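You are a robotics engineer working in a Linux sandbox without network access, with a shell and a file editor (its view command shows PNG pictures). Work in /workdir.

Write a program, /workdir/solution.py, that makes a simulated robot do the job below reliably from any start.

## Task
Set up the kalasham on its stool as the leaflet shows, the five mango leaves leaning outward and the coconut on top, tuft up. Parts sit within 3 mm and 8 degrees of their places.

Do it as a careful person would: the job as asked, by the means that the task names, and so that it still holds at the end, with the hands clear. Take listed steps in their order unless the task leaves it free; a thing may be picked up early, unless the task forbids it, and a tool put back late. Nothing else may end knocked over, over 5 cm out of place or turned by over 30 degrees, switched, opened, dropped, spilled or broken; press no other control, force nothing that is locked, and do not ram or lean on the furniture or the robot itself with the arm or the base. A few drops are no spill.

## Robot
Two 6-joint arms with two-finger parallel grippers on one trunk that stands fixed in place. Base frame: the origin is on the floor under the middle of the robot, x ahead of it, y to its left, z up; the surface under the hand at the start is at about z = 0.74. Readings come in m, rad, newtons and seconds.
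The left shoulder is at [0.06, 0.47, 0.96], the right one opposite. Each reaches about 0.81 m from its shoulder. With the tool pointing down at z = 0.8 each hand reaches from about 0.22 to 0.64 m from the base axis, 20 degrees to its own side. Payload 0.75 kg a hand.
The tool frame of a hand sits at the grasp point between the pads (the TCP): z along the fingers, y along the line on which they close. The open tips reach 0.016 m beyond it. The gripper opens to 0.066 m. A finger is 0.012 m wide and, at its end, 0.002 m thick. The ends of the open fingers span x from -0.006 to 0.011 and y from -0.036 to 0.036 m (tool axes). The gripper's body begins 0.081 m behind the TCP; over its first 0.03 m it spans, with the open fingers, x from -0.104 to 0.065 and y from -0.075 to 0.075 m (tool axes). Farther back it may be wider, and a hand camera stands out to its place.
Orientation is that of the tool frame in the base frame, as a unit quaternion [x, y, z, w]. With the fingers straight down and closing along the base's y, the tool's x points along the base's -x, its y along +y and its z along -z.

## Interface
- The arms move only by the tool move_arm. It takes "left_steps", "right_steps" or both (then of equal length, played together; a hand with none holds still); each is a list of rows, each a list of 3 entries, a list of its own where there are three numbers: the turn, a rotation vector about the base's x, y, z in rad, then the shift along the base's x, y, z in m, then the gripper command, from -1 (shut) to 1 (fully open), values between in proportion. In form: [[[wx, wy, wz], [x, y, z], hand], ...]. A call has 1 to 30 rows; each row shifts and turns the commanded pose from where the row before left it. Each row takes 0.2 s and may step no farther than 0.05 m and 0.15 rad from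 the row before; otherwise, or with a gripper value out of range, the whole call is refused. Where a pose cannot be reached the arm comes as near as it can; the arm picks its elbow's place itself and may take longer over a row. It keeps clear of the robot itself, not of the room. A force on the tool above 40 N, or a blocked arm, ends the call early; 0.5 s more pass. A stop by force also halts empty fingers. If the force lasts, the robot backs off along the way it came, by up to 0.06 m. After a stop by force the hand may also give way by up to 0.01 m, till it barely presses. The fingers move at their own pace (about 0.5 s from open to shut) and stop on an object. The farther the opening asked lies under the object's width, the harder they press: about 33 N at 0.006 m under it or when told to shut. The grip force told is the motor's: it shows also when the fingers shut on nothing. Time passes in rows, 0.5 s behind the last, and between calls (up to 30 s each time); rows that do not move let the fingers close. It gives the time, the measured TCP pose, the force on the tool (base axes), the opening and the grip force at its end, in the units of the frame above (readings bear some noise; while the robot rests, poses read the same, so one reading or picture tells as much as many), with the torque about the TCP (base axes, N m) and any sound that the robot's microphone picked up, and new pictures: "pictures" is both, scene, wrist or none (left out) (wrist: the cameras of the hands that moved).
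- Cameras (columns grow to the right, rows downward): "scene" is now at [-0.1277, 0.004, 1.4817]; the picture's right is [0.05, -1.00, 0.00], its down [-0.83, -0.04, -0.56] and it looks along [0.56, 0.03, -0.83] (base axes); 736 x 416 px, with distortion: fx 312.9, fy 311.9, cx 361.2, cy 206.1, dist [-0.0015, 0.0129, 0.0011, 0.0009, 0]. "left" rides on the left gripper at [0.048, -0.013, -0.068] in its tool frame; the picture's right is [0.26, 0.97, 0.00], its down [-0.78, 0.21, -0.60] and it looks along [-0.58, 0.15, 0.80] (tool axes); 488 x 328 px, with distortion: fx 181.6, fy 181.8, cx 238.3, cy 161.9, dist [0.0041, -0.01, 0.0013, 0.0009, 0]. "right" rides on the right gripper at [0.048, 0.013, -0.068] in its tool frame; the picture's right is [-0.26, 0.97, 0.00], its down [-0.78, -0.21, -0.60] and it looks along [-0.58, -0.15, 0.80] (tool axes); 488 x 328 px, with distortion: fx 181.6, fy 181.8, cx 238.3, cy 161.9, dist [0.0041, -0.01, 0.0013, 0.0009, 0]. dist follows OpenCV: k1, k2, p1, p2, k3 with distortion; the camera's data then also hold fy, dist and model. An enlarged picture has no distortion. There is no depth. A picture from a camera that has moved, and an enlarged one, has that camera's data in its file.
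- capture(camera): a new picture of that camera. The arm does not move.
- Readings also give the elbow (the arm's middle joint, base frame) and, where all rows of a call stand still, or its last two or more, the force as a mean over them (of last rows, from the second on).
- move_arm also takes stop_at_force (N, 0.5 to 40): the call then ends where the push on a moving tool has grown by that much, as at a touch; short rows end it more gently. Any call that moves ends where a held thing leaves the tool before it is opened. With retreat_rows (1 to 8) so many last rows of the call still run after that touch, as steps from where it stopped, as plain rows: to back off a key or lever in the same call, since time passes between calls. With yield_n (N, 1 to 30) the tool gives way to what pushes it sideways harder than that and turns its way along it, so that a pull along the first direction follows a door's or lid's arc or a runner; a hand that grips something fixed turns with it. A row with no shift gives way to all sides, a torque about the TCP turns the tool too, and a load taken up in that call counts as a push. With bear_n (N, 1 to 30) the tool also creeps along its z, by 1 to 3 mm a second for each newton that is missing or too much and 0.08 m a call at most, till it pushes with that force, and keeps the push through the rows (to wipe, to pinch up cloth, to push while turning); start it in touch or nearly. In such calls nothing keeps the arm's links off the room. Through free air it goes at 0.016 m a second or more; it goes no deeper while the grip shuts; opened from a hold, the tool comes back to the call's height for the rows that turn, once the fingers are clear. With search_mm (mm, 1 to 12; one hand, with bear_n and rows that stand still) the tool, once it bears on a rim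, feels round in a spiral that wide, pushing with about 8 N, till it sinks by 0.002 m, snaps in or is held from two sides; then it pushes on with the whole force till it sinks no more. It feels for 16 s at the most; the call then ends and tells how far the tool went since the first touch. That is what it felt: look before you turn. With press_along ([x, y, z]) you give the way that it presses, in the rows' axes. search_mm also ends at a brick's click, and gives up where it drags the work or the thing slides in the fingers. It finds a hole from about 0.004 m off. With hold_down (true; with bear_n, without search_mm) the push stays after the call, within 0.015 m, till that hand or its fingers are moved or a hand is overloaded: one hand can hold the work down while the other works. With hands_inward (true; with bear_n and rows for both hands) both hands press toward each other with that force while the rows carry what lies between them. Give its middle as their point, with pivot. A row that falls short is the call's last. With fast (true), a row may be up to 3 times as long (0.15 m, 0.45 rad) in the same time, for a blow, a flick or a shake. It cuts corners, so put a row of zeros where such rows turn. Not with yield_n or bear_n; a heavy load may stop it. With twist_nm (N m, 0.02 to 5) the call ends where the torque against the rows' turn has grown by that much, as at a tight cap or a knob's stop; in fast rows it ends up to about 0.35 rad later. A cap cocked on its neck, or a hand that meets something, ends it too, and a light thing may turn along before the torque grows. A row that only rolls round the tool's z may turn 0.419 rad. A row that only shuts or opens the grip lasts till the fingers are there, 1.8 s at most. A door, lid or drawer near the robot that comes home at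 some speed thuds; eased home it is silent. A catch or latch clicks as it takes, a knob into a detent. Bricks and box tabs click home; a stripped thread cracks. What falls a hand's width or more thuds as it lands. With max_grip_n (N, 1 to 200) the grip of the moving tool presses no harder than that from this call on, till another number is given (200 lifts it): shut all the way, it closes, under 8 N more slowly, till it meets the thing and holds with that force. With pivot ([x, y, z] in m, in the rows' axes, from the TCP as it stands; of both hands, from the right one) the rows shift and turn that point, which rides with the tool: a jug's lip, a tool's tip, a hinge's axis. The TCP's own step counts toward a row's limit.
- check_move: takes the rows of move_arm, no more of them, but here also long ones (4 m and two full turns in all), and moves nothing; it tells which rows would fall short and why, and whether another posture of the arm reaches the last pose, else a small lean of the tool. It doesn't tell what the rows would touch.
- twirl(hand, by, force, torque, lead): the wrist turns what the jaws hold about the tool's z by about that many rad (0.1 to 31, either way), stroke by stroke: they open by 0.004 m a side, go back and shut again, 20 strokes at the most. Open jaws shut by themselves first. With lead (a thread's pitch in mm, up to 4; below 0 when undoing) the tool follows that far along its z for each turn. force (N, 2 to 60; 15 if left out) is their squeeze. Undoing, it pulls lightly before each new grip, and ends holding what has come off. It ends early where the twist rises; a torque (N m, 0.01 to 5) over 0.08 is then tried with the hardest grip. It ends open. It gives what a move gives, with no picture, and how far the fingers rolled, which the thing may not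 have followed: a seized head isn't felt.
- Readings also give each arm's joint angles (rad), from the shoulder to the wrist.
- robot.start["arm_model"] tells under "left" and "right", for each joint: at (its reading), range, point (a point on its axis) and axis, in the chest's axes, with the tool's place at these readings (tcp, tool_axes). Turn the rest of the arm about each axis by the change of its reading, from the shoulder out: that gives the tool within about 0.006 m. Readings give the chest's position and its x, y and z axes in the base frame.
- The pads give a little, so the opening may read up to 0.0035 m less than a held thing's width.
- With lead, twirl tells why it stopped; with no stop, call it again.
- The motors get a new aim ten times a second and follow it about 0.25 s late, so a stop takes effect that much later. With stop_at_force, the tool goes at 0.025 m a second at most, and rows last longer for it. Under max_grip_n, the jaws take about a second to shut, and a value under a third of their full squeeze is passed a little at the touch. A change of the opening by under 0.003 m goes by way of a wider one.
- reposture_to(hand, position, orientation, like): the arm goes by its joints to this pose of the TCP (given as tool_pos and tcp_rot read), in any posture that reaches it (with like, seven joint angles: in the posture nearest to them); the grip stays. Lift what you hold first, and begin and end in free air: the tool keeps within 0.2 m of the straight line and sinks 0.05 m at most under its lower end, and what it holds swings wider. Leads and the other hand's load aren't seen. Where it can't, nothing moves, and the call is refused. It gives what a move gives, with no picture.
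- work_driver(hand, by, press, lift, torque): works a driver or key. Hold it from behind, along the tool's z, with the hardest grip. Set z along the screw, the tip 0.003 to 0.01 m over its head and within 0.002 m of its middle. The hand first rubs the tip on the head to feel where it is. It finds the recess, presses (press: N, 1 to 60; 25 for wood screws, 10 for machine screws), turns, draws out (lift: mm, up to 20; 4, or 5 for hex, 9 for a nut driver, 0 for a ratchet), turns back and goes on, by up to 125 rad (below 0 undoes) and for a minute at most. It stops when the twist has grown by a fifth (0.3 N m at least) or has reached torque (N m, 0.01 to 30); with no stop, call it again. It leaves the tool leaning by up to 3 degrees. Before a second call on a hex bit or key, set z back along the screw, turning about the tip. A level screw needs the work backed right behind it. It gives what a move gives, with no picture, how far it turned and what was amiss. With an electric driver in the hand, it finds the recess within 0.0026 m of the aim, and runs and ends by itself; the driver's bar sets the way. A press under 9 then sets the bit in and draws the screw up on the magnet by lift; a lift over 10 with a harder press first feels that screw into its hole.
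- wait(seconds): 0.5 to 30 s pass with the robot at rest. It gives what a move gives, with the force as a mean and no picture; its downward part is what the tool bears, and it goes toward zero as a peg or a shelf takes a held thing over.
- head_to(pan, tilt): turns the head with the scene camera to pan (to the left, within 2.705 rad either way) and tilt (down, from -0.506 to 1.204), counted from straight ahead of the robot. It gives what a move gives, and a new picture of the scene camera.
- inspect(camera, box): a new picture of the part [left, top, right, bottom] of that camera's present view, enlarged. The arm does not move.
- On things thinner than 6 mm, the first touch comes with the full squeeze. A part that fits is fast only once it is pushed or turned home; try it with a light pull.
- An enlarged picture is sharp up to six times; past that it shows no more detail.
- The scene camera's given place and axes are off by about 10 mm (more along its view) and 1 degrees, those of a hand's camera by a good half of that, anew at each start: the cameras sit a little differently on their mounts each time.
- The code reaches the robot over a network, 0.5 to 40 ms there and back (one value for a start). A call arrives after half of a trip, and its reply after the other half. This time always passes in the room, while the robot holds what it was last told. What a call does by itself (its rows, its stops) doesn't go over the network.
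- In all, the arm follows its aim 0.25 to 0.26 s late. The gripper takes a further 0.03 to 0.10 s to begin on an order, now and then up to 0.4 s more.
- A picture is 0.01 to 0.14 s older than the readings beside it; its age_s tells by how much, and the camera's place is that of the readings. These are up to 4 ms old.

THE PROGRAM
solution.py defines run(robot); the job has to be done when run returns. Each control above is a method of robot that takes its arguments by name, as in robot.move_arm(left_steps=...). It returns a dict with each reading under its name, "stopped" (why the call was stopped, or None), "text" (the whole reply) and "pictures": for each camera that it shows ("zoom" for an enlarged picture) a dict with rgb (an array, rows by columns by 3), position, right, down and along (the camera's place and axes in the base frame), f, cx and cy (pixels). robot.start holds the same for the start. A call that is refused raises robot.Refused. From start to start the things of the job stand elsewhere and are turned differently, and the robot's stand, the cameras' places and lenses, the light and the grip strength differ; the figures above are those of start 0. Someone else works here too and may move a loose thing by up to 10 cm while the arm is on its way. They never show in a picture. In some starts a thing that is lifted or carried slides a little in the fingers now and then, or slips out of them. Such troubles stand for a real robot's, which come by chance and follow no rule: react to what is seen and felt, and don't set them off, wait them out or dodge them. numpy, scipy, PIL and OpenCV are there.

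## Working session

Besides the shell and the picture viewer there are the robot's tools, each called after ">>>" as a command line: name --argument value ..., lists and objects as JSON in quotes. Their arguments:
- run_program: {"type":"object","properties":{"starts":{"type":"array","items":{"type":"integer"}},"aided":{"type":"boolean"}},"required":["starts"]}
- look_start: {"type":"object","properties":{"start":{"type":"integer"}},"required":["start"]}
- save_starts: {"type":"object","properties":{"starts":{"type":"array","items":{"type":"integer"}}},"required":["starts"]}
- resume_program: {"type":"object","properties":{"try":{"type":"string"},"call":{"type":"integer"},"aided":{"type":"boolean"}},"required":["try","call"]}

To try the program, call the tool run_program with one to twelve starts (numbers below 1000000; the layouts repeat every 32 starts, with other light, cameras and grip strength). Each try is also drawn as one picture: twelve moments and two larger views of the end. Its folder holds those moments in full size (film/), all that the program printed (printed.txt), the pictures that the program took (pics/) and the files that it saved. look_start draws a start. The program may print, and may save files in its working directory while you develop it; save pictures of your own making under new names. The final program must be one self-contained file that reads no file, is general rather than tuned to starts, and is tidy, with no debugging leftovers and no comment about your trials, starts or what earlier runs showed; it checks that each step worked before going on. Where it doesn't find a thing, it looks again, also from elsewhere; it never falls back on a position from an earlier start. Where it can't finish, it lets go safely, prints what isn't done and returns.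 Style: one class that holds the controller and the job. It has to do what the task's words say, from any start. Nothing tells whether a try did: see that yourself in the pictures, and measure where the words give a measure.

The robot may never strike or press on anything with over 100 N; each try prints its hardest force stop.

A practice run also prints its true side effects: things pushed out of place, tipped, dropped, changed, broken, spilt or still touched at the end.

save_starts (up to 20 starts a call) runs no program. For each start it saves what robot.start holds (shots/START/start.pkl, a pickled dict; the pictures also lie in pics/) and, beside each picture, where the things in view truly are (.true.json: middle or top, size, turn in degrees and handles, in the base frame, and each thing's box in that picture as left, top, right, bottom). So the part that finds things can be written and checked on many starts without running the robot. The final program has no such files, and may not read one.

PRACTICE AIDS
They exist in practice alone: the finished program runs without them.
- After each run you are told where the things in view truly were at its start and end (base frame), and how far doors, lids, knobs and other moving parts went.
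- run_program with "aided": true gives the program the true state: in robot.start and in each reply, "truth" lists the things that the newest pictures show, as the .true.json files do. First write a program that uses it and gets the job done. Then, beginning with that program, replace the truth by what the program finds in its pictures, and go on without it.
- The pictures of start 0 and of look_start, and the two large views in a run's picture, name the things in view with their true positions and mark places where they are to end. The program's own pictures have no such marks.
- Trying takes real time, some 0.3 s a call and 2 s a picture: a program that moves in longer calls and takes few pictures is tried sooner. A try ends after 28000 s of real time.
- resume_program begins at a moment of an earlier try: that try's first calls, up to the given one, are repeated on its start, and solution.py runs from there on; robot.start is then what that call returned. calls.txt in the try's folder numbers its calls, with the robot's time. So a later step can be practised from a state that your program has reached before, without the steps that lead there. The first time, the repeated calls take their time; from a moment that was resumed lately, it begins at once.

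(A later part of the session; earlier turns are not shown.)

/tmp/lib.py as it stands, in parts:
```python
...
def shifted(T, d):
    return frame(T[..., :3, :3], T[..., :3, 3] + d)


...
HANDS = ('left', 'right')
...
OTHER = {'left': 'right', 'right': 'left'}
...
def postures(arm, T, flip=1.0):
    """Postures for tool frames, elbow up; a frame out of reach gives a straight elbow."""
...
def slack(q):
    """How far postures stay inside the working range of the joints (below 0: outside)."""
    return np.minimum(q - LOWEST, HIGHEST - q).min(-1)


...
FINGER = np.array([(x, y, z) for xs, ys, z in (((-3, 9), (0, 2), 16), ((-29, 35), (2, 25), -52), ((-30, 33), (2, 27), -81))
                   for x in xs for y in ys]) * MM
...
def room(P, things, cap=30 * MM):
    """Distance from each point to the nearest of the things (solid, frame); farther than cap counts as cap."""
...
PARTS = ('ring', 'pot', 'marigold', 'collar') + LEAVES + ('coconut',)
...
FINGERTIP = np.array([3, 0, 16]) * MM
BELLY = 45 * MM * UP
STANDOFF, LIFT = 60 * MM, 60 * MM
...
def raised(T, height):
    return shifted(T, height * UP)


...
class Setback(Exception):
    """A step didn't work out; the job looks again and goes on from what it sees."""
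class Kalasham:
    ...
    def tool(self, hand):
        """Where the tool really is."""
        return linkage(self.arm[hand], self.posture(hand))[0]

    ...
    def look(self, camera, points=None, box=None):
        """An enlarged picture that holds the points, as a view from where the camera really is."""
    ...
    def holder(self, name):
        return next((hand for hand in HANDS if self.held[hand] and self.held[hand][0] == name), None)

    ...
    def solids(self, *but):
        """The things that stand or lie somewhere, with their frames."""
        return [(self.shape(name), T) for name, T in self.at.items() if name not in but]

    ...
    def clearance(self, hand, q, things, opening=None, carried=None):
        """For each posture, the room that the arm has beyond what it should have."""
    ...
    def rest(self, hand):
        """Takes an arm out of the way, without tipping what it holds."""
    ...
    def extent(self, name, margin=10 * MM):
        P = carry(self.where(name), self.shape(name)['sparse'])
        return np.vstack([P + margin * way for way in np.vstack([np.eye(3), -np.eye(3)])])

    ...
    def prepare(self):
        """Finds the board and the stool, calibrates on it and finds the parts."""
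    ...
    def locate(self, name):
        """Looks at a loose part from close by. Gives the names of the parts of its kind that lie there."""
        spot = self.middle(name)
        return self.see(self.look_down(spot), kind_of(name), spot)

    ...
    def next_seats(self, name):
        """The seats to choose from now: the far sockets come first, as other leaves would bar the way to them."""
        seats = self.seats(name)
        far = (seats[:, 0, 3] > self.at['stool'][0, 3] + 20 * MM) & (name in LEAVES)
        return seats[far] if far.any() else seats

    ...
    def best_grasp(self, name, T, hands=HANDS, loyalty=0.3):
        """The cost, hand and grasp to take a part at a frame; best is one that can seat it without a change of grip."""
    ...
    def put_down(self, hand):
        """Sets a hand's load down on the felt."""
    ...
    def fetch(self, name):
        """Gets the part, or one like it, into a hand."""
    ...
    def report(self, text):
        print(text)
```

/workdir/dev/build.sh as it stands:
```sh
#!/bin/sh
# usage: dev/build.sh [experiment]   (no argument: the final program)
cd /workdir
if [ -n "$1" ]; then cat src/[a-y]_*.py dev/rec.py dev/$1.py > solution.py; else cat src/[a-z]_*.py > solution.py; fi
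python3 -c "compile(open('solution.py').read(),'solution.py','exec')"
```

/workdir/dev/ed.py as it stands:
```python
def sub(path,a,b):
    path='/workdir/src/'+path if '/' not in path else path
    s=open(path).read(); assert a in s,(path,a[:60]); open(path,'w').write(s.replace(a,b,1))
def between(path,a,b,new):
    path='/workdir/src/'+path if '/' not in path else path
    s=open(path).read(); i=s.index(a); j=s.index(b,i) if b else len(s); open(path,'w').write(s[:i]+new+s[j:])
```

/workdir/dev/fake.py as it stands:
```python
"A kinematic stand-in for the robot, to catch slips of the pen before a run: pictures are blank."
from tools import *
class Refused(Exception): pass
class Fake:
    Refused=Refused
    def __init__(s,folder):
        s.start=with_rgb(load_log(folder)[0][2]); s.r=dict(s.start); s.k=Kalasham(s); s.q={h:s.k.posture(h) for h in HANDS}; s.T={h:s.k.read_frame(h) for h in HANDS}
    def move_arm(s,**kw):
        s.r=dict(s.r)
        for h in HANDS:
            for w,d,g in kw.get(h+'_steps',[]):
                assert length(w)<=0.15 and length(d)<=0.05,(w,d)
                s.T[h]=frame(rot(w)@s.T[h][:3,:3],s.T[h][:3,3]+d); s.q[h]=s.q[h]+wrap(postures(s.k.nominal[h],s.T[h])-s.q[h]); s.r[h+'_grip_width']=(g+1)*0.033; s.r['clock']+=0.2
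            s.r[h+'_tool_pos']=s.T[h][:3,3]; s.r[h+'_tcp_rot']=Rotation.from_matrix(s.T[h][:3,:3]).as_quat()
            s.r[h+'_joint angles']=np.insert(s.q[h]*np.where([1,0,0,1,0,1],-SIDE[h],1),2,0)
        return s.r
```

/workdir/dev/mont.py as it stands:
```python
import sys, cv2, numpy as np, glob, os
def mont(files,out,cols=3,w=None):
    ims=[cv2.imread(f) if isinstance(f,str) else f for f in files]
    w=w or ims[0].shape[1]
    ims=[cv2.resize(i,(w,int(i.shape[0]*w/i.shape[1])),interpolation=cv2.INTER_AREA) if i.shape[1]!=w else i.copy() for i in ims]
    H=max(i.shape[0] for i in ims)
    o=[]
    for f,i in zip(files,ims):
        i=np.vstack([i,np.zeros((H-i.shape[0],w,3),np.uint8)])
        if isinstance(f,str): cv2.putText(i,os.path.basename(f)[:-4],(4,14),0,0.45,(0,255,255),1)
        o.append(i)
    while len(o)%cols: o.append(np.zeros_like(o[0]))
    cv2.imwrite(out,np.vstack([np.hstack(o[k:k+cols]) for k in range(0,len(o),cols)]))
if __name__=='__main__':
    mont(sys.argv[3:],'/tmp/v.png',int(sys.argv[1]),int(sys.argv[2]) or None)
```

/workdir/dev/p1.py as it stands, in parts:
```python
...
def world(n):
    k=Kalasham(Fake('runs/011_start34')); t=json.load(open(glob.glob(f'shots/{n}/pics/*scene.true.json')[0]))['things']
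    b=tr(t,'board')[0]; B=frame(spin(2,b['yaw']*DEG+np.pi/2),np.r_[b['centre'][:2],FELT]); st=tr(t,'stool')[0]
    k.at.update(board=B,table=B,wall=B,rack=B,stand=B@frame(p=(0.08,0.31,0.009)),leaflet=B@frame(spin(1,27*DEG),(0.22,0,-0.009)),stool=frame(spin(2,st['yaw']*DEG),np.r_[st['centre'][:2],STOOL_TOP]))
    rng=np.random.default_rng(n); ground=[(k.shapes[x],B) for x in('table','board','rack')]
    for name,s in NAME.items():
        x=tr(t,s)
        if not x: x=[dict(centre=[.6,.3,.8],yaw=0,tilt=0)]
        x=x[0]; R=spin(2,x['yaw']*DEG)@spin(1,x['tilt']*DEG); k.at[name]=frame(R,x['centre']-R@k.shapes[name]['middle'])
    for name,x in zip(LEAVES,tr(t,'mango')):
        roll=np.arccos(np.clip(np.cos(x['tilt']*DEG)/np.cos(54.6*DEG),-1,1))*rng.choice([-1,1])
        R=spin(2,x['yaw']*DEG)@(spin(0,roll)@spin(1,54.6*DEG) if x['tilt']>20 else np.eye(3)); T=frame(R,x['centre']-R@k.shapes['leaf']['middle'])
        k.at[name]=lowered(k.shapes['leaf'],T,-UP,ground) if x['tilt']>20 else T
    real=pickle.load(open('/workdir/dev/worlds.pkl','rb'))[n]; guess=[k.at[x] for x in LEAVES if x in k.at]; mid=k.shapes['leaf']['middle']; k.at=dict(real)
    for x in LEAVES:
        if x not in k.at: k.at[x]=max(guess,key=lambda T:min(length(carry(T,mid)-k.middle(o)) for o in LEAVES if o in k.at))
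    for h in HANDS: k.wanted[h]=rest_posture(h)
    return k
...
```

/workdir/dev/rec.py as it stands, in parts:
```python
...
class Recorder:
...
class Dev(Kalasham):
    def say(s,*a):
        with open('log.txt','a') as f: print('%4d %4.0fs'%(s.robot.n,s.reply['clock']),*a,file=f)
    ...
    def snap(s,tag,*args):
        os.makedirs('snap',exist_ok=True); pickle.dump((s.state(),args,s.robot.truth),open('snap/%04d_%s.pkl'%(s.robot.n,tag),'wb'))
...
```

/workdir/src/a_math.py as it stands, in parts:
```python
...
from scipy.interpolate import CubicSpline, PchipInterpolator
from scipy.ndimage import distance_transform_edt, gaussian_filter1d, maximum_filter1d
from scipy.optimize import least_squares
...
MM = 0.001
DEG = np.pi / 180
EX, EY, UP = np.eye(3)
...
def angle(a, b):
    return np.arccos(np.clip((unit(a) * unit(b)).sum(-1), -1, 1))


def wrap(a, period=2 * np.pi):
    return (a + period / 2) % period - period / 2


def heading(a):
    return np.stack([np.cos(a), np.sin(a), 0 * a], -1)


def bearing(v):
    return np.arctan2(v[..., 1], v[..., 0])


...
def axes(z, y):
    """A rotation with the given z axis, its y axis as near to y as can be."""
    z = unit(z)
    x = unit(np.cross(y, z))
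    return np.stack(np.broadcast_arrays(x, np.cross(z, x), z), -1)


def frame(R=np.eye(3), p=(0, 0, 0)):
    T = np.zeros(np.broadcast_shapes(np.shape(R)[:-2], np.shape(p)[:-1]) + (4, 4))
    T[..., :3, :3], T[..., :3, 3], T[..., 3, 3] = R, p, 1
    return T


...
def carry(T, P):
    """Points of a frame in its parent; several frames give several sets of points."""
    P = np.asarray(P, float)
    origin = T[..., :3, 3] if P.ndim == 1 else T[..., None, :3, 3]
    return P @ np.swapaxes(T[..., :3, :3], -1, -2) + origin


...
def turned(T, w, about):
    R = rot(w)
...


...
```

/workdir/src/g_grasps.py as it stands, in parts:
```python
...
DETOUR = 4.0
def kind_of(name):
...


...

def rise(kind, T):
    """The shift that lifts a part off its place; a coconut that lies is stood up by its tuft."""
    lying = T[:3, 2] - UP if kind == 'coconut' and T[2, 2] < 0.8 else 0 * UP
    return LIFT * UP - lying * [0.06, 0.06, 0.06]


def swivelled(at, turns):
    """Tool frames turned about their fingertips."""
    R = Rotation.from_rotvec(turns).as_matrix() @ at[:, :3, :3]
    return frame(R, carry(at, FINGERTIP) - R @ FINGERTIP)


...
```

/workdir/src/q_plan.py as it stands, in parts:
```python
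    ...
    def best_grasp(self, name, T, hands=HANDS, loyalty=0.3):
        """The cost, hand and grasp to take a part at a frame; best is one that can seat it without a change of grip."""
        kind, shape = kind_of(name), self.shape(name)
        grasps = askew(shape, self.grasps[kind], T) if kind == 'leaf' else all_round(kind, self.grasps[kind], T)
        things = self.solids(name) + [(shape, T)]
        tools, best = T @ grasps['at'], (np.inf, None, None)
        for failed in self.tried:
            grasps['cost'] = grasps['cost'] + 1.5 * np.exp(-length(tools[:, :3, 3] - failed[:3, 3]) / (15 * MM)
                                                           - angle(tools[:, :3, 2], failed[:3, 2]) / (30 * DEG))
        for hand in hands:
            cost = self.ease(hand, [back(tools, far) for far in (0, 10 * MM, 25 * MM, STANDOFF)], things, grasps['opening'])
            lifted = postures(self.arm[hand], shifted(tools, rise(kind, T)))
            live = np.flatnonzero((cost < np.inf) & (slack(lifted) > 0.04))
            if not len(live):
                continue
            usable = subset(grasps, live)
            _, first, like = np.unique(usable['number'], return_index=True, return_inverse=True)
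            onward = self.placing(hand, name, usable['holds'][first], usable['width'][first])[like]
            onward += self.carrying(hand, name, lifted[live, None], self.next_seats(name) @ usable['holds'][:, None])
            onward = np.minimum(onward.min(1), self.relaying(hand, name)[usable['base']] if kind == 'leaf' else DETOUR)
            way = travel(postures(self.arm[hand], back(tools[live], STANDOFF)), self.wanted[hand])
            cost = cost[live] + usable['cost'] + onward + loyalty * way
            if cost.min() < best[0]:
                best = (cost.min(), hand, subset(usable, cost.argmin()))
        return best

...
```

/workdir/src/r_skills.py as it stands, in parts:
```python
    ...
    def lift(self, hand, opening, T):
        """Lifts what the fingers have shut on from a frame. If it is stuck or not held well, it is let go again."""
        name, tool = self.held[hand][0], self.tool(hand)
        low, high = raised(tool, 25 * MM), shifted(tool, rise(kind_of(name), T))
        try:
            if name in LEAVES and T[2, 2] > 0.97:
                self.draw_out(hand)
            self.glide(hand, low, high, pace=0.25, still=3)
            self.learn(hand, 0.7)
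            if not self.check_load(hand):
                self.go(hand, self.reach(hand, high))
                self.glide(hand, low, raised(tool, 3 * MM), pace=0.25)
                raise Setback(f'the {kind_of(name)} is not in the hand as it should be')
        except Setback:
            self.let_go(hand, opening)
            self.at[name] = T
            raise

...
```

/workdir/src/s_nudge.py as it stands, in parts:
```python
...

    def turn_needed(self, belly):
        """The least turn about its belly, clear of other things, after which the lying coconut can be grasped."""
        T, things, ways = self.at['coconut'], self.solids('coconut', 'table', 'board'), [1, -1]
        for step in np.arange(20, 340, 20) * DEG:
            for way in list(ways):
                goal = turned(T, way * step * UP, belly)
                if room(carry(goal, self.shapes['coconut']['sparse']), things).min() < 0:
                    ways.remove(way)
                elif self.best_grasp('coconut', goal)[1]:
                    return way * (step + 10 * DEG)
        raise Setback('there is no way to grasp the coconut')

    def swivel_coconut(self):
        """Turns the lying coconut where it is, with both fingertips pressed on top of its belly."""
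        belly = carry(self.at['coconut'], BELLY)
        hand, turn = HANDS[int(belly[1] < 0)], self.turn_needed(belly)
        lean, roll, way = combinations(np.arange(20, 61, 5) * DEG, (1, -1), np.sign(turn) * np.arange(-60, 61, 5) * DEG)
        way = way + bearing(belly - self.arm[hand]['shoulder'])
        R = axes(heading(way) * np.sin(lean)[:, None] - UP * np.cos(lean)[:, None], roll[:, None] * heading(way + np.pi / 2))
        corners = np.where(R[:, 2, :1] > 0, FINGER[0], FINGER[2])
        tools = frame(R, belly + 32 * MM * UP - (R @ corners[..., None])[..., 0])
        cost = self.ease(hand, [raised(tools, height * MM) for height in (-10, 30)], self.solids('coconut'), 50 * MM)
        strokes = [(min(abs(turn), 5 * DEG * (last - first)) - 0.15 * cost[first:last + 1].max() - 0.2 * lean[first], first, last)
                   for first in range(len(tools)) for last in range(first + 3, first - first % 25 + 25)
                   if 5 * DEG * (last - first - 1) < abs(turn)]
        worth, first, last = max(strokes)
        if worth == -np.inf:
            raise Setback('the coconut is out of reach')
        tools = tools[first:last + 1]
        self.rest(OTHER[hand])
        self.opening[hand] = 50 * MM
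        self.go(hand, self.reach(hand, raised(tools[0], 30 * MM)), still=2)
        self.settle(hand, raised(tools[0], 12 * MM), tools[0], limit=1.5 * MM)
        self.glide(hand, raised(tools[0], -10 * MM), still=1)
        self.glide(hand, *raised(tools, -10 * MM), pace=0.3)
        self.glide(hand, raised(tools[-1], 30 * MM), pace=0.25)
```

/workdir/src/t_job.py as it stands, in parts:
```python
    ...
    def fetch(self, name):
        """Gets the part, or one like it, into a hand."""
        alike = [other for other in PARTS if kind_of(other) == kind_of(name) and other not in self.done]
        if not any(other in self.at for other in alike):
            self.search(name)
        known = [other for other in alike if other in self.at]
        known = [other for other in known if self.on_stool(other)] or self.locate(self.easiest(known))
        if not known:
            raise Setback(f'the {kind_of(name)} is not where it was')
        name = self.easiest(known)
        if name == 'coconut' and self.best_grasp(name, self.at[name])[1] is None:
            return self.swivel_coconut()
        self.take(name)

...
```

```bash
cd /workdir; export OMP_NUM_THREADS=1 OPENBLAS_NUM_THREADS=1; cat > /tmp/ed9.py <<'EOF'
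import sys; sys.path.insert(0,'/workdir/dev')
from ed import *
between('s_nudge.py','''        lean, roll, way = combinations''','''        self.rest(OTHER[hand])''','''        ways = bearing(belly - self.arm[hand]['shoulder']) + np.sign(turn) * np.arange(-60, 61, 5) * DEG
        strokes = []
        for lean in np.arange(20, 61, 2.5) * DEG:
            R = axes(heading(ways) * np.sin(lean) - UP * np.cos(lean), heading(ways + np.pi / 2))
            tools = frame(R, belly + 32 * MM * UP - R @ FINGER[2])
            q = postures(self.arm[hand], raised(tools, -10 * MM))
            runs, count = label((slack(q) > -0.01) & (self.clearance(hand, q, self.solids('coconut'), 50 * MM) > 0))
            strokes += [tools[runs == run + 1] for run in range(count)]
        tools = max(strokes, key=len, default=[])
        if len(tools) < 3:
            raise Setback('the coconut is out of reach')
        spare = max(len(tools) - 2 - int(abs(turn) / (5 * DEG)), 0)
        tools = tools[spare // 2:len(tools) - spare // 2]
''')
sub('a_math.py','gaussian_filter1d, maximum','gaussian_filter1d, label, maximum')
EOF
python3 /tmp/ed9.py; grep -n "label" src/*.py | grep -v labels; cat > /tmp/a.py <<'EOF'
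import sys; sys.path.insert(0,'/workdir/dev')
from p1 import *
for n in (3,10,25,27):
    k=world(n); 
    for name in PARTS[:-1]:
        k.at[name]=k.next_seats(name)[0]; k.done.append(name)
    log=[]
    k.rest=k.go=k.settle=lambda *a,**kw:None
    def glide(h,*F,**kw):
        if len(F)>1:
            a=wrap(bearing(F[-1][:3,2])-bearing(F[0][:3,2])); print(n,'stroke %.0f lean %.0f'%(a/DEG,angle(F[0][:3,2],-UP)/DEG), 'x up',F[0][2,0]>0, 'slack',slack(postures(k.arm[h],np.array(F))).round(2)[[0,len(F)//2,-1]])
            k.at['coconut']=turned(k.at['coconut'],a*UP,carry(k.at['coconut'],BELLY))
    k.glide=glide
    for i in range(8):
        t=time.time(); c,h,g=k.best_grasp('coconut',k.at['coconut'])
        if h: print('  grasp',c,'lean',angle((k.at['coconut']@g['at'])[:3,2],-UP)/DEG); break
        k.swivel_coconut(); print('   %.1fs'%(time.time()-t))
EOF
python3 /tmp/a.py
cat > dev/t6.py <<'EOF'
def run(robot):
    k=Dev(Recorder(robot)); t0=time.process_time(); k.prepare()
    def tell(tag):
        k.look('scene',k.extent('coconut',.06)); t=[x for x in k.robot.truth if 'coconut' in x['name']]
        k.say(tag,'tip',(carry(k.tool('left'),FINGERTIP)*1000).round(1),k.reply['left_contact_force'],t and (t[0]['centre'],t[0]['tilt'],t[0]['yaw']))
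    glide=k.glide
    def told(h,*F,**kw):
        glide(h,*F,**kw)
        if sys._getframe(1).f_code.co_name=='swivel_coconut': tell('glide %d'%len(F))
    k.glide=told; fails=0
    for trial in range(12):
        try:
            h=k.holder('coconut')
            if h: k.put_down(h); k.rest(h); k.locate('coconut'); k.say('upright?',k.at['coconut'][2,2]); break
            k.snap('advance','coconut'); k.fetch('coconut')
        except Setback as e:
            k.report('Setback: %s'%e); fails+=1
            if fails>2: break
    k.say('cpu',time.process_time()-t0)
EOF
dev/build.sh t6
```

```text
src/a_math.py:9:from scipy.ndimage import distance_transform_edt, gaussian_filter1d, label, maximum_filter1d
src/s_nudge.py:25:            runs, count = label((slack(q) > -0.01) & (self.clearance(hand, q, self.solids('coconut'), 50 * MM) > 0))
3 stroke 70 lean 50 x up False slack [-0.01  0.04 -0.01]
   0.3s
3 stroke 60 lean 50 x up False slack [0.05 0.04 0.05]
   0.1s
  grasp 1.8743954336385864 lean 49.12696354903026
10 stroke 30 lean 52 x up False slack [0.   0.05 0.  ]
   0.3s
10 stroke 30 lean 52 x up False slack [0.   0.05 0.  ]
   0.3s
10 stroke 30 lean 52 x up False slack [0.   0.05 0.  ]
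   0.2s
10 stroke 30 lean 52 x up False slack [0.   0.05 0.  ]
   0.2s
10 stroke 30 lean 52 x up False slack [0.   0.05 0.  ]
   0.1s
10 stroke -30 lean 52 x up False slack [0.   0.05 0.  ]
   0.1s
10 stroke 30 lean 52 x up False slack [0.   0.05 0.  ]
   0.1s
10 stroke -30 lean 52 x up False slack [0.   0.05 0.  ]
   0.1s
25 stroke -100 lean 38 x up False slack [0.02 0.27 0.02]
   0.5s
  grasp 6.683090180635127 lean 27.534466071451135
27 stroke 90 lean 43 x up False slack [0.02 0.16 0.02]
   0.2s
  grasp 6.793497025096212 lean 30.078236595233808
```

```bash
cd /workdir; export OMP_NUM_THREADS=1 OPENBLAS_NUM_THREADS=1; cat > /tmp/a.py <<'EOF'
import sys; sys.path.insert(0,'/workdir/dev')
from p1 import *
import tools
for share in (0.06,0.03,0):
  tools.rise=lambda kind,T: LIFT * UP - (T[:3, 2] - UP) * [share, share, 0.06]
  for n in (3,10,25,27):
    k=world(n); 
    for name in PARTS[:-1]:
        k.at[name]=k.next_seats(name)[0]; k.done.append(name)
    T=k.at['coconut']; belly=carry(T,BELLY); txt='%d %.2f:'%(n,share)
    for a in range(-200,241,10):
        if abs(a)<70: continue
        G=turned(T,a*DEG*UP,belly); free=room(carry(G,k.shapes['coconut']['sparse']),k.solids('coconut','table')).min()
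        c,h,g=k.best_grasp('coconut',G,loyalty=0)
        if h: txt+=' %d%s:%.1f/%.0f/%.0f'%(a,'*'*int(free<0),c,np.arcsin((G@g['at'])[2,1])/DEG,angle(g['at'][:3,2],UP)/DEG)
    print(txt)
EOF
python3 /tmp/a.py
```

```text
3 0.06: -200:5.5/13/105 -180:4.7/1/105 -170*:5.5/-15/105 -160*:6.0/-15/105 -150*:6.1/15/105 -130:6.6/29/90 -120:6.8/29/90 110:3.1/28/120 120:1.9/13/120 130:1.7/13/120 140:1.1/-1/120 150:1.0/-1/120 160:5.5/13/105 180:4.7/1/105 190*:5.5/-15/105 200*:6.0/-15/105 210*:6.1/15/105 230:6.6/29/90 240:6.8/29/90
10 0.06: -200:4.6/-1/120 -130:6.9/30/105 130:6.4/27/120 140:5.4/13/120 160:4.6/-1/120 230:6.9/30/105
25 0.06: -200:0.8/1/105 -190:1.0/1/105 -180:0.9/1/105 -170:0.6/1/105 -160:0.5/1/105 -150:0.6/-1/105 -140:0.8/-1/105 -130:1.4/-13/105 -120:1.8/-13/105 -110:6.3/27/75 -100:6.5/27/75 110:1.7/16/105 120:1.0/1/120 130:0.6/1/120 140:0.5/1/120 150:0.5/1/105 160:0.8/1/105 170:1.0/1/105 180:0.9/1/105 190:0.6/1/105 200:0.5/1/105 210:0.6/-1/105 220:0.8/-1/105 230:1.4/-13/105 240:1.8/-13/105
27 0.06: -200:4.5/1/105 -190:4.5/1/105 -180:4.4/1/105 -170:4.3/-1/105 -160:0.9/1/120 -150:1.1/1/120 -140:5.2/13/105 -130:5.5/-13/105 -120:6.3/27/75 -110:6.5/27/75 80:6.8/-30/75 90:6.6/-30/75 100:6.5/-30/75 110:1.8/15/120 120:0.9/1/120 130:0.6/1/120 140:0.9/1/120 150:1.2/1/120 160:4.5/1/105 170:4.5/1/105 180:4.4/1/105 190:4.3/-1/105 200:0.9/1/120 210:1.1/1/120 220:5.2/13/105 230:5.5/-13/105 240:6.3/27/75
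3 0.03: -200:4.4/1/105 -190:4.6/-1/105 -180:4.6/1/105 -170*:4.5/1/105 -160*:4.7/1/105 -150*:1.7/-1/120 -140:6.3/15/105 -130:6.6/29/90 -120:6.8/29/90 110:3.1/28/120 120:1.9/13/120 130:1.7/13/120 140:1.1/-1/120 150:1.1/-1/120 160:4.4/1/105 170:4.6/-1/105 180:4.6/1/105 190*:4.5/1/105 200*:4.7/1/105 210*:1.7/-1/120 220:6.3/15/105 230:6.6/29/90 240:6.8/29/90
10 0.03: -200:4.6/-1/120 -170:5.4/-16/105 -160:5.4/16/105 -150:5.5/16/105 -130:6.9/30/105 130:6.4/27/120 140:5.4/13/120 150:4.8/-1/120 160:4.6/-1/120 190:5.4/-16/105 200:5.4/16/105 210:5.5/16/105 230:6.9/30/105
25 0.03: -200:0.8/1/105 -190:1.0/1/105 -180:0.9/1/105 -170:0.6/1/105 -160:0.5/1/105 -150:0.6/-1/105 -140:0.8/-1/105 -130:1.4/-13/105 -120:1.7/-13/105 -110:6.3/27/75 -100:6.5/27/75 100:5.8/16/90 110:1.7/16/105 120:1.0/1/120 130:0.6/1/120 140:0.5/1/120 150:0.5/1/105 160:0.8/1/105 170:1.0/1/105 180:0.9/1/105 190:0.6/1/105 200:0.5/1/105 210:0.6/-1/105 220:0.8/-1/105 230:1.4/-13/105 240:1.7/-13/105
27 0.03: -200:4.4/1/90 -190:4.4/1/90 -180:4.4/1/105 -170:4.3/-1/105 -160:0.9/1/120 -150:1.1/1/120 -140:5.2/13/105 -130:5.5/-13/105 -120:6.3/27/75 -110:6.5/27/75 80:6.8/-30/75 90:6.6/-30/75 100:6.5/-30/75 110:1.8/15/120 120:0.9/1/120 130:0.6/1/120 140:0.9/1/120 150:1.3/1/120 160:4.4/1/90 170:4.4/1/90 180:4.4/1/105 190:4.3/-1/105 200:0.9/1/120 210:1.1/1/120 220:5.2/13/105 230:5.5/-13/105 240:6.3/27/75
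3 0.00: -200:4.4/1/105 -190:4.6/-1/105 -180:4.6/1/105 -170*:4.5/1/105 -160*:4.7/1/105 -150*:1.7/-1/120 -140:6.3/15/105 -130:6.6/29/90 -120:6.8/29/90 110:3.1/28/120 120:1.9/13/120 130:1.7/13/120 140:1.1/-1/120 150:1.1/-1/120 160:4.4/1/105 170:4.6/-1/105 180:4.6/1/105 190*:4.5/1/105 200*:4.7/1/105 210*:1.7/-1/120 220:6.3/15/105 230:6.6/29/90 240:6.8/29/90
10 0.00: -200:4.6/-1/120 -190:4.7/-1/105 -180:4.6/-1/105 -170:4.7/1/105 -160:5.4/16/105 -150:5.5/16/105 -130:6.9/30/105 130:6.4/27/120 140:5.4/13/120 150:4.8/-1/120 160:4.6/-1/120 170:4.7/-1/105 180:4.6/-1/105 190:4.7/1/105 200:5.4/16/105 210:5.5/16/105 230:6.9/30/105
25 0.00: -200:0.8/1/105 -190:1.0/1/105 -180:0.9/1/105 -170:0.6/1/105 -160:0.5/1/105 -150:0.6/-1/105 -140:0.8/-1/105 -130:1.4/-13/105 -120:1.7/-13/105 -110:6.3/27/75 -100:6.5/27/75 100:5.8/16/90 110:1.7/16/105 120:1.0/1/120 130:0.6/1/120 140:0.5/1/120 150:0.6/1/105 160:0.8/1/105 170:1.0/1/105 180:0.9/1/105 190:0.6/1/105 200:0.5/1/105 210:0.6/-1/105 220:0.8/-1/105 230:1.4/-13/105 240:1.7/-13/105
27 0.00: -200:4.4/1/90 -190:4.4/1/90 -180:4.4/1/105 -170:4.3/-1/105 -160:0.9/1/120 -150:1.1/1/120 -140:5.2/13/105 -130:5.5/-13/105 -120:6.3/27/75 -110:6.5/27/75 80:6.8/-30/75 90:6.6/-30/75 100:6.5/-30/75 110:1.8/15/120 120:0.9/1/120 130:0.6/1/120 140:0.9/1/120 150:1.3/1/120 160:4.4/1/90 170:4.4/1/90 180:4.4/1/105 190:4.3/-1/105 200:0.9/1/120 210:1.1/1/120 220:5.2/13/105 230:5.5/-13/105 240:6.3/27/75
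```

```bash
cd /workdir; export OMP_NUM_THREADS=1 OPENBLAS_NUM_THREADS=1; grep -n "rise(" src/*.py; cat > /tmp/ed9.py <<'EOF'
import sys; sys.path.insert(0,'/workdir/dev')
from ed import *
between('g_grasps.py','def rise(kind, T):','def swivelled','''def rise(kind, T):
    """How far a part is lifted off its place; a coconut that lies is stood up by its tuft."""
    return LIFT + (60 * MM * (1 - T[2, 2]) if kind == 'coconut' else 0)


''')
sub('r_skills.py','shifted(tool, rise(kind_of(name), T))','raised(tool, rise(kind_of(name), T))')
sub('q_plan.py','shifted(tools, rise(kind, T))','raised(tools, rise(kind, T))')
between('s_nudge.py','    def turn_needed','        ways = bearing','''    def best_swivel(self):
        """The turn about its belly, clear of other things, after which the lying coconut is grasped best."""
        T, things = self.at['coconut'], self.solids('coconut', 'table', 'board')
        options = [(self.best_grasp('coconut', T, loyalty=0)[0] - 1, 0)]
        for way in (1, -1):
            for turn in way * np.arange(15, 271, 15) * DEG:
                goal = turned(T, turn * UP, carry(T, BELLY))
                if room(carry(goal, self.shapes['coconut']['sparse']), things).min() < -3 * MM:
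                    break
                options.append((self.best_grasp('coconut', goal, loyalty=0)[0] + abs(turn) / 2, turn))
        cost, turn = min(options)
        return turn if cost < np.inf else 0

    def swivel_coconut(self, turn):
        """Turns the lying coconut as far as one stroke goes, with both fingertips pressed on top of its belly."""
        belly = carry(self.at['coconut'], BELLY)
        hand = HANDS[int(belly[1] < 0)]
''')
sub('t_job.py','''        if name == 'coconut' and self.best_grasp(name, self.at[name])[1] is None:
            return self.swivel_coconut()
''','''        if name == 'coconut' and self.at[name][2, 2] < 0.5 and self.best_grasp(name, self.at[name], loyalty=0)[0] > DETOUR + 1.5:
            if turn := self.best_swivel():
                return self.swivel_coconut(turn)
''')
EOF
python3 /tmp/ed9.py; cat > /tmp/a.py <<'EOF'
import sys; sys.path.insert(0,'/workdir/dev')
from p1 import *
for n in (3,10,25,27,1,4,8,15,21,23,26):
    k=world(n); 
    for name in PARTS[:-1]:
        k.at[name]=k.next_seats(name)[0]; k.done.append(name)
    log=[]
    k.rest=k.go=k.settle=lambda *a,**kw:None
    def glide(h,*F,**kw):
        if len(F)>1:
            a=wrap(bearing(F[-1][:3,2])-bearing(F[0][:3,2])); print(n,'stroke %.0f lean %.0f'%(a/DEG,angle(F[0][:3,2],-UP)/DEG), 'slack',slack(postures(k.arm[h],np.array(F))).round(2)[[0,len(F)//2,-1]])
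            k.at['coconut']=turned(k.at['coconut'],a*UP*.9,carry(k.at['coconut'],BELLY))
    k.glide=glide
    for i in range(8):
        t=time.time(); c,h,g=k.best_grasp('coconut',k.at['coconut'],loyalty=0)
        if c<5.5 or not (turn:=k.best_swivel()): print(n,'  grasp',c,'lean',angle((k.at['coconut']@g['at'])[:3,2],-UP)/DEG); break
        k.swivel_coconut(turn)
EOF
python3 /tmp/a.py; dev/build.sh t6
```

```text
src/d_vision.py:177:    def linearise(scale, least):
src/d_vision.py:199:        _, _, J, table, _ = linearise(scale, 5)
src/d_vision.py:220:        _, _, J, table, _ = linearise(0, int(2.5 * width) + 2)
src/d_vision.py:230:    now, moved, J, table, owner = linearise(0, 4)
src/g_grasps.py:100:def rise(kind, T):
src/q_plan.py:79:            lifted = postures(self.arm[hand], shifted(tools, rise(kind, T)))
src/r_skills.py:91:        low, high = raised(tool, 25 * MM), shifted(tool, rise(kind_of(name), T))
3 stroke 70 lean 50 slack [-0.01  0.04 -0.01]
3 stroke 70 lean 50 slack [-0.01  0.04 -0.01]
3   grasp 1.681675540096772 lean 49.12696354903026
10 stroke 30 lean 52 slack [0.   0.05 0.  ]
10 stroke 30 lean 52 slack [0.   0.05 0.  ]
10 stroke 30 lean 52 slack [0.   0.05 0.  ]
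10 stroke 30 lean 52 slack [0.   0.05 0.  ]
10 stroke 30 lean 52 slack [0.   0.05 0.  ]
10   grasp 5.475620821028294 lean 48.64117111230697
25 stroke 100 lean 38 slack [0.02 0.27 0.02]
25 stroke 50 lean 38 slack [0.23 0.27 0.23]
25   grasp 0.5252390215087076 lean 48.66054907551974
27 stroke 90 lean 43 slack [0.02 0.16 0.02]
27 stroke 50 lean 43 slack [0.2  0.16 0.2 ]
27   grasp 0.7075592937459728 lean 47.601745392122695
1   grasp 4.295025796282314 lean 5.133878333845882
4   grasp 1.3185314096860339 lean 47.69858177185873
8   grasp 4.163981455218738 lean 3.223341228691204
15   grasp 1.4691655839899105 lean 48.03571856165184
21   grasp 0.9558067724654444 lean 33.50624897863065
23   grasp 4.422726210326267 lean 2.6078128786420236
26   grasp 4.11930731996711 lean 3.5619609944365376
```

>>> run_program --starts '[99,106,121,119]' --aided true

```text
start 99: the program crashed; ended at 112 s after 53 calls; force stops 0; side effects: none; picture: runs/025_start99/film.png
truly, at the start (base frame, m): kalasham stool middle [0.384, -0.091, 0.764], turned -12.0 degrees; brass pot ring middle [0.441, 0.104, 0.76], turned -50.0 degrees; kalasham pot middle [0.579, -0.094, 0.798], turned 23.0 degrees; marigold ring middle [0.417, 0.245, 0.757], turned -102.0 degrees; brass leaf collar middle [0.437, -0.274, 0.765], turned 98.0 degrees; enamel mango leaf middle [0.582, -0.518, 0.741], turned -5.0 degrees; enamel mango leaf middle [0.356, -0.242, 0.746], turned -125.0 degrees; enamel mango leaf middle [0.631, -0.332, 0.746], turned -73.0 degrees; enamel mango leaf middle [0.473, -0.523, 0.741], turned -126.0 degrees; enamel mango leaf middle [0.441, -0.437, 0.746], turned -40.0 degrees; turmeric coconut middle [0.741, 0.202, 0.773], turned 74.0 degrees; red felt board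 middle [0.487, -0.067, 0.753], turned -88.0 degrees
truly, at the end (base frame, m): kalasham stool middle [0.384, -0.091, 0.764], turned -12.0 degrees; brass pot ring middle [0.441, 0.104, 0.76], turned -50.0 degrees; kalasham pot middle [0.579, -0.094, 0.798], turned 23.0 degrees; marigold ring middle [0.417, 0.245, 0.757], turned -102.0 degrees; brass leaf collar middle [0.437, -0.274, 0.765], turned 98.0 degrees; enamel mango leaf middle [0.582, -0.518, 0.741], turned -5.0 degrees; enamel mango leaf middle [0.356, -0.242, 0.746], turned -125.0 degrees; enamel mango leaf middle [0.631, -0.332, 0.746], turned -73.0 degrees; enamel mango leaf middle [0.473, -0.523, 0.741], turned -126.0 degrees; enamel mango leaf middle [0.441, -0.437, 0.746], turned -40.0 degrees; turmeric coconut middle [0.741, 0.202, 0.773], turned 74.0 degrees
Traceback (most recent call last):
  File "solution.py", line 2629, in run
    k.snap('advance','coconut'); k.fetch('coconut')
    ~~~~~~^^^^^^^^^^^^^^^^^^^^^
  File "solution.py", line 2560, in snap
    os.makedirs('snap',exist_ok=True); pickle.dump((s.state(),args,s.robot.truth),open('snap/%04d_%s.pkl'%(s.robot.n,tag),'wb'))
                                       ~~~~~~~~~~~^^^^^^^^^^^^^^^^^^^^^^^^^^^^^^^^^^^^^^^^^^^^^^^^^^^^^^^^^^^^^^^^^^^^^^^^^^^^^^
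AttributeError: Can't get local object 'run.<locals>.told'

start 106: the program crashed; ended at 102 s after 51 calls; force stops 0; side effects: none; picture: runs/025_start106/film.png
truly, at the start (base frame, m): kalasham stool middle [0.522, -0.005, 0.764], turned -91.0 degrees; brass pot ring middle [0.403, 0.178, 0.76], turned -95.0 degrees; kalasham pot middle [0.544, 0.152, 0.798], turned -128.0 degrees; marigold ring middle [0.366, 0.295, 0.757], turned -6.0 degrees; brass leaf collar middle [0.445, -0.159, 0.766], turned -91.0 degrees; enamel mango leaf middle [0.336, 0.02, 0.747], turned 8.0 degrees; enamel mango leaf middle [0.441, -0.352, 0.747], turned 58.0 degrees; enamel mango leaf middle [0.532, -0.107, 0.751], turned 134.0 degrees; enamel mango leaf middle [0.568, -0.365, 0.746], turned -113.0 degrees; enamel mango leaf middle [0.624, -0.237, 0.747], turned -106.0 degrees; turmeric coconut middle [0.802, 0.278, 0.773], turned 85.0 degrees; red felt board middle [0.492, -0.004, 0.753], turned -91.0 degrees
truly, at the end (base frame, m): kalasham stool middle [0.522, -0.005, 0.764], turned -91.0 degrees; brass pot ring middle [0.403, 0.178, 0.76], turned -95.0 degrees; kalasham pot middle [0.544, 0.152, 0.798], turned -128.0 degrees; marigold ring middle [0.366, 0.295, 0.757], turned -6.0 degrees; brass leaf collar middle [0.445, -0.159, 0.766], turned -91.0 degrees; enamel mango leaf middle [0.336, 0.02, 0.747], turned 8.0 degrees; enamel mango leaf middle [0.441, -0.352, 0.747], turned 58.0 degrees; enamel mango leaf middle [0.532, -0.107, 0.751], turned 134.0 degrees; enamel mango leaf middle [0.568, -0.365, 0.746], turned -113.0 degrees; enamel mango leaf middle [0.624, -0.237, 0.747], turned -106.0 degrees; turmeric coconut middle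 [0.802, 0.278, 0.773], turned 85.0 degrees
Traceback (most recent call last):
  File "solution.py", line 2629, in run
    k.snap('advance','coconut'); k.fetch('coconut')
    ~~~~~~^^^^^^^^^^^^^^^^^^^^^
  File "solution.py", line 2560, in snap
    os.makedirs('snap',exist_ok=True); pickle.dump((s.state(),args,s.robot.truth),open('snap/%04d_%s.pkl'%(s.robot.n,tag),'wb'))
                                       ~~~~~~~~~~~^^^^^^^^^^^^^^^^^^^^^^^^^^^^^^^^^^^^^^^^^^^^^^^^^^^^^^^^^^^^^^^^^^^^^^^^^^^^^^
AttributeError: Can't get local object 'run.<locals>.told'

start 121: the program crashed; ended at 116 s after 49 calls; force stops 0; side effects: none; picture: runs/025_start121/film.png
truly, at the start (base frame, m): kalasham stool middle [0.345, -0.005, 0.764], turned 85.0 degrees; brass pot ring middle [0.304, 0.155, 0.76], turned -122.0 degrees; kalasham pot middle [0.513, 0.106, 0.798], turned -1.0 degrees; marigold ring middle [0.318, 0.316, 0.757], turned 30.0 degrees; brass leaf collar middle [0.28, -0.165, 0.763], turned -97.0 degrees; enamel mango leaf middle [0.413, -0.163, 0.762], turned -129.0 degrees; enamel mango leaf middle [0.368, -0.368, 0.746], turned -70.0 degrees; enamel mango leaf middle [0.52, -0.025, 0.751], turned 170.0 degrees; enamel mango leaf middle [0.557, -0.303, 0.75], turned 6.0 degrees; enamel mango leaf middle [0.486, -0.398, 0.747], turned 82.0 degrees; turmeric coconut middle [0.734, 0.322, 0.774], turned 40.0 degrees; red felt board middle [0.45, -0.01, 0.753], turned -90.0 degrees; kalasham leaflet middle [0.757, -0.082, 0.873], turned -95.0 degrees
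truly, at the end (base frame, m): kalasham stool middle [0.345, -0.005, 0.764], turned 85.0 degrees; brass pot ring middle [0.304, 0.155, 0.76], turned -122.0 degrees; kalasham pot middle [0.513, 0.106, 0.798], turned -1.0 degrees; marigold ring middle [0.318, 0.316, 0.757], turned 30.0 degrees; brass leaf collar middle [0.28, -0.165, 0.763], turned -97.0 degrees; enamel mango leaf middle [0.413, -0.163, 0.762], turned -129.0 degrees; enamel mango leaf middle [0.368, -0.368, 0.746], turned -70.0 degrees; enamel mango leaf middle [0.52, -0.025, 0.751], turned 170.0 degrees; enamel mango leaf middle [0.557, -0.303, 0.75], turned 6.0 degrees; enamel mango leaf middle [0.486, -0.398, 0.747], turned 82.0 degrees; turmeric coconut middle [0.734, 0.322, 0.774], turned 40.0 degrees
Traceback (most recent call last):
  File "solution.py", line 2629, in run
    k.snap('advance','coconut'); k.fetch('coconut')
    ~~~~~~^^^^^^^^^^^^^^^^^^^^^
  File "solution.py", line 2560, in snap
    os.makedirs('snap',exist_ok=True); pickle.dump((s.state(),args,s.robot.truth),open('snap/%04d_%s.pkl'%(s.robot.n,tag),'wb'))
                                       ~~~~~~~~~~~^^^^^^^^^^^^^^^^^^^^^^^^^^^^^^^^^^^^^^^^^^^^^^^^^^^^^^^^^^^^^^^^^^^^^^^^^^^^^^
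AttributeError: Can't get local object 'run.<locals>.told'

start 119: the program crashed; ended at 113 s after 48 calls; force stops 0; side effects: none; picture: runs/025_start119/film.png
truly, at the start (base frame, m): kalasham stool middle [0.473, -0.053, 0.764], turned -165.0 degrees; brass pot ring middle [0.324, -0.01, 0.757], turned -170.0 degrees; kalasham pot middle [0.576, 0.12, 0.798], turned -90.0 degrees; marigold ring middle [0.416, 0.281, 0.757], turned 133.0 degrees; brass leaf collar middle [0.418, -0.229, 0.765], turned -90.0 degrees; enamel mango leaf middle [0.436, -0.338, 0.751], turned 159.0 degrees; enamel mango leaf middle [0.606, 0.024, 0.751], turned -139.0 degrees; enamel mango leaf middle [0.596, -0.214, 0.751], turned 46.0 degrees; enamel mango leaf middle [0.454, -0.436, 0.747], turned 152.0 degrees; enamel mango leaf middle [0.54, -0.5, 0.741], turned -174.0 degrees; turmeric coconut middle [0.621, 0.472, 0.773], turned -17.0 degrees; red felt board middle [0.505, -0.054, 0.753], turned -90.0 degrees
truly, at the end (base frame, m): kalasham stool middle [0.473, -0.053, 0.764], turned -165.0 degrees; brass pot ring middle [0.324, -0.01, 0.757], turned -170.0 degrees; kalasham pot middle [0.576, 0.12, 0.798], turned -90.0 degrees; marigold ring middle [0.416, 0.281, 0.757], turned 133.0 degrees; brass leaf collar middle [0.418, -0.229, 0.765], turned -90.0 degrees; enamel mango leaf middle [0.436, -0.338, 0.751], turned 159.0 degrees; enamel mango leaf middle [0.606, 0.024, 0.751], turned -139.0 degrees; enamel mango leaf middle [0.596, -0.214, 0.751], turned 46.0 degrees; enamel mango leaf middle [0.454, -0.436, 0.747], turned 152.0 degrees; enamel mango leaf middle [0.54, -0.5, 0.741], turned -174.0 degrees; turmeric coconut middle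 [0.621, 0.472, 0.773], turned -17.0 degrees
Traceback (most recent call last):
  File "solution.py", line 2629, in run
    k.snap('advance','coconut'); k.fetch('coconut')
    ~~~~~~^^^^^^^^^^^^^^^^^^^^^
  File "solution.py", line 2560, in snap
    os.makedirs('snap',exist_ok=True); pickle.dump((s.state(),args,s.robot.truth),open('snap/%04d_%s.pkl'%(s.robot.n,tag),'wb'))
                                       ~~~~~~~~~~~^^^^^^^^^^^^^^^^^^^^^^^^^^^^^^^^^^^^^^^^^^^^^^^^^^^^^^^^^^^^^^^^^^^^^^^^^^^^^^
AttributeError: Can't get local object 'run.<locals>.told'
```

```bash
cd /workdir; export OMP_NUM_THREADS=1 OPENBLAS_NUM_THREADS=1; cat > dev/t6.py <<'EOF'
class Told(Dev):
    def glide(k,h,*F,**kw):
        super().glide(h,*F,**kw)
        if sys._getframe(1).f_code.co_name=='swivel_coconut':
            k.look('scene',k.extent('coconut',.06)); t=[x for x in k.robot.truth if 'coconut' in x['name']]
            k.say('glide %d'%len(F),'tip',(carry(k.tool('left'),FINGERTIP)*1000).round(1),'head %.0f'%(bearing(k.tool('left')[:3,2])/DEG),k.reply['left_contact_force'],t and (t[0]['centre'],t[0]['tilt'],t[0]['yaw']))
def run(robot):
    k=Told(Recorder(robot)); t0=time.process_time(); k.prepare(); fails=0
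    for trial in range(12):
        try:
            h=k.holder('coconut')
            if h: k.put_down(h); k.rest(h); k.locate('coconut'); k.say('upright?',k.at['coconut'][2,2]); break
            k.snap('advance','coconut'); k.fetch('coconut')
        except Setback as e:
            k.report('Setback: %s'%e); fails+=1
            if fails>2: break
    k.say('cpu',time.process_time()-t0)
EOF
dev/build.sh t6; cat dev/snap.py dev/log.sh dev/brief.sh
```

```text
"restores the program's state at a snapshot of a run"
import tools
from tools import *
exec(compile(open('/workdir/dev/rec.py').read(),'rec.py','exec'),tools.__dict__)
from tools import Dev, drawn, TRUE
from functools import cache
SHAPES=make_shapes(); GRASPS={k:make_grasps(k,SHAPES[k]) for k in SEATS}
log_of=cache(load_log)
class Again:
    "gives the logged replies again"
    def __init__(s,folder,n,truth): s.L=log_of(folder); s.n=n; s.truth=truth; s.start=s.L[0][2]
    def __getattr__(s,name):
        def call(**kw):
            s.n+=1; assert s.L[s.n][0]==name,(s.n,name); r=with_rgb(s.L[s.n][2]); s.truth=r.get('truth') or s.truth; return r
        return call
class Off(Dev):
    def say(s,*a): s.lines.append(' '.join(map(str,a))); s.loud and print(s.lines[-1])
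    def snap(s,*a): pass
    def picture(s,tag,names,views):
        items=[(s.shape(n),s.where(n)) for n in names if n in s.at or s.holder(n)]
        if items and s.draw: s.shots.append(np.hstack([drawn(v,items) for v in views]))
    def unpacked(s,d):
        v=dict(d,blind=[(s.shapes[x] if isinstance(x,str) else getattr(tools,x[0])(*x[1:]),T) for x,T in d['blind']])
        if 'rgb' not in v: v['rgb']=cv2.imread(s.robot.L[d['call']][2]['pictures']['zoom']['file'])[...,::-1].copy()
        return v
def restore(file,loud=True,draw=True):
    folder=os.path.dirname(os.path.dirname(file)); state,args,*truth=pickle.load(open(file,'rb')); k=Off.__new__(Off); k.tried=[]; k.astray={}; k.relays={}; k.crowds={}; k.placings=dict.fromkeys(PARTS,0); k.__dict__.update(state)
    k.shapes,k.grasps,k.loud,k.draw,k.lines,k.shots=SHAPES,GRASPS,loud,draw,[],[]; k.robot=Again(folder,int(os.path.basename(file)[:4]),truth[0] if truth else [])
    return k,args
def snaps(run,pat='*'): return sorted(glob.glob(f'/workdir/runs/{run}/snap/{pat}.pkl'))
def sheet(ims,cols=2,path='/tmp/v.png',scale=1):
    h=max(i.shape[0] for i in ims); w=max(i.shape[1] for i in ims); ims=[np.pad(i,((0,h-i.shape[0]),(0,w-i.shape[1]),(0,0))) for i in ims]; ims+=[0*ims[0]]*(-len(ims)%cols)
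    cv2.imwrite(path,cv2.resize(np.vstack([np.hstack(ims[i:i+cols]) for i in range(0,len(ims),cols)]),None,fx=scale,fy=scale,interpolation=cv2.INTER_AREA))
#!/bin/sh
# usage: dev/log.sh run from to [exclude]
awk -v a=$2 -v b=$3 '{n=($1=="!!")?$3:$1} n+0>=a && n+0<=b' /workdir/runs/$1/log.txt | grep -vE "${4:-^$}" | cut -c1-${W:-150} | sed 's/  */ /g'
#!/bin/sh
# usage: dev/brief.sh run [pattern]
for d in /workdir/runs/$1_start*; do echo "== $d"; grep -E "${2:-approach|load|misfit|SEATED|SETBACK|!!|pass|put|cpu}" $d/log.txt | cut -c1-150; done
```

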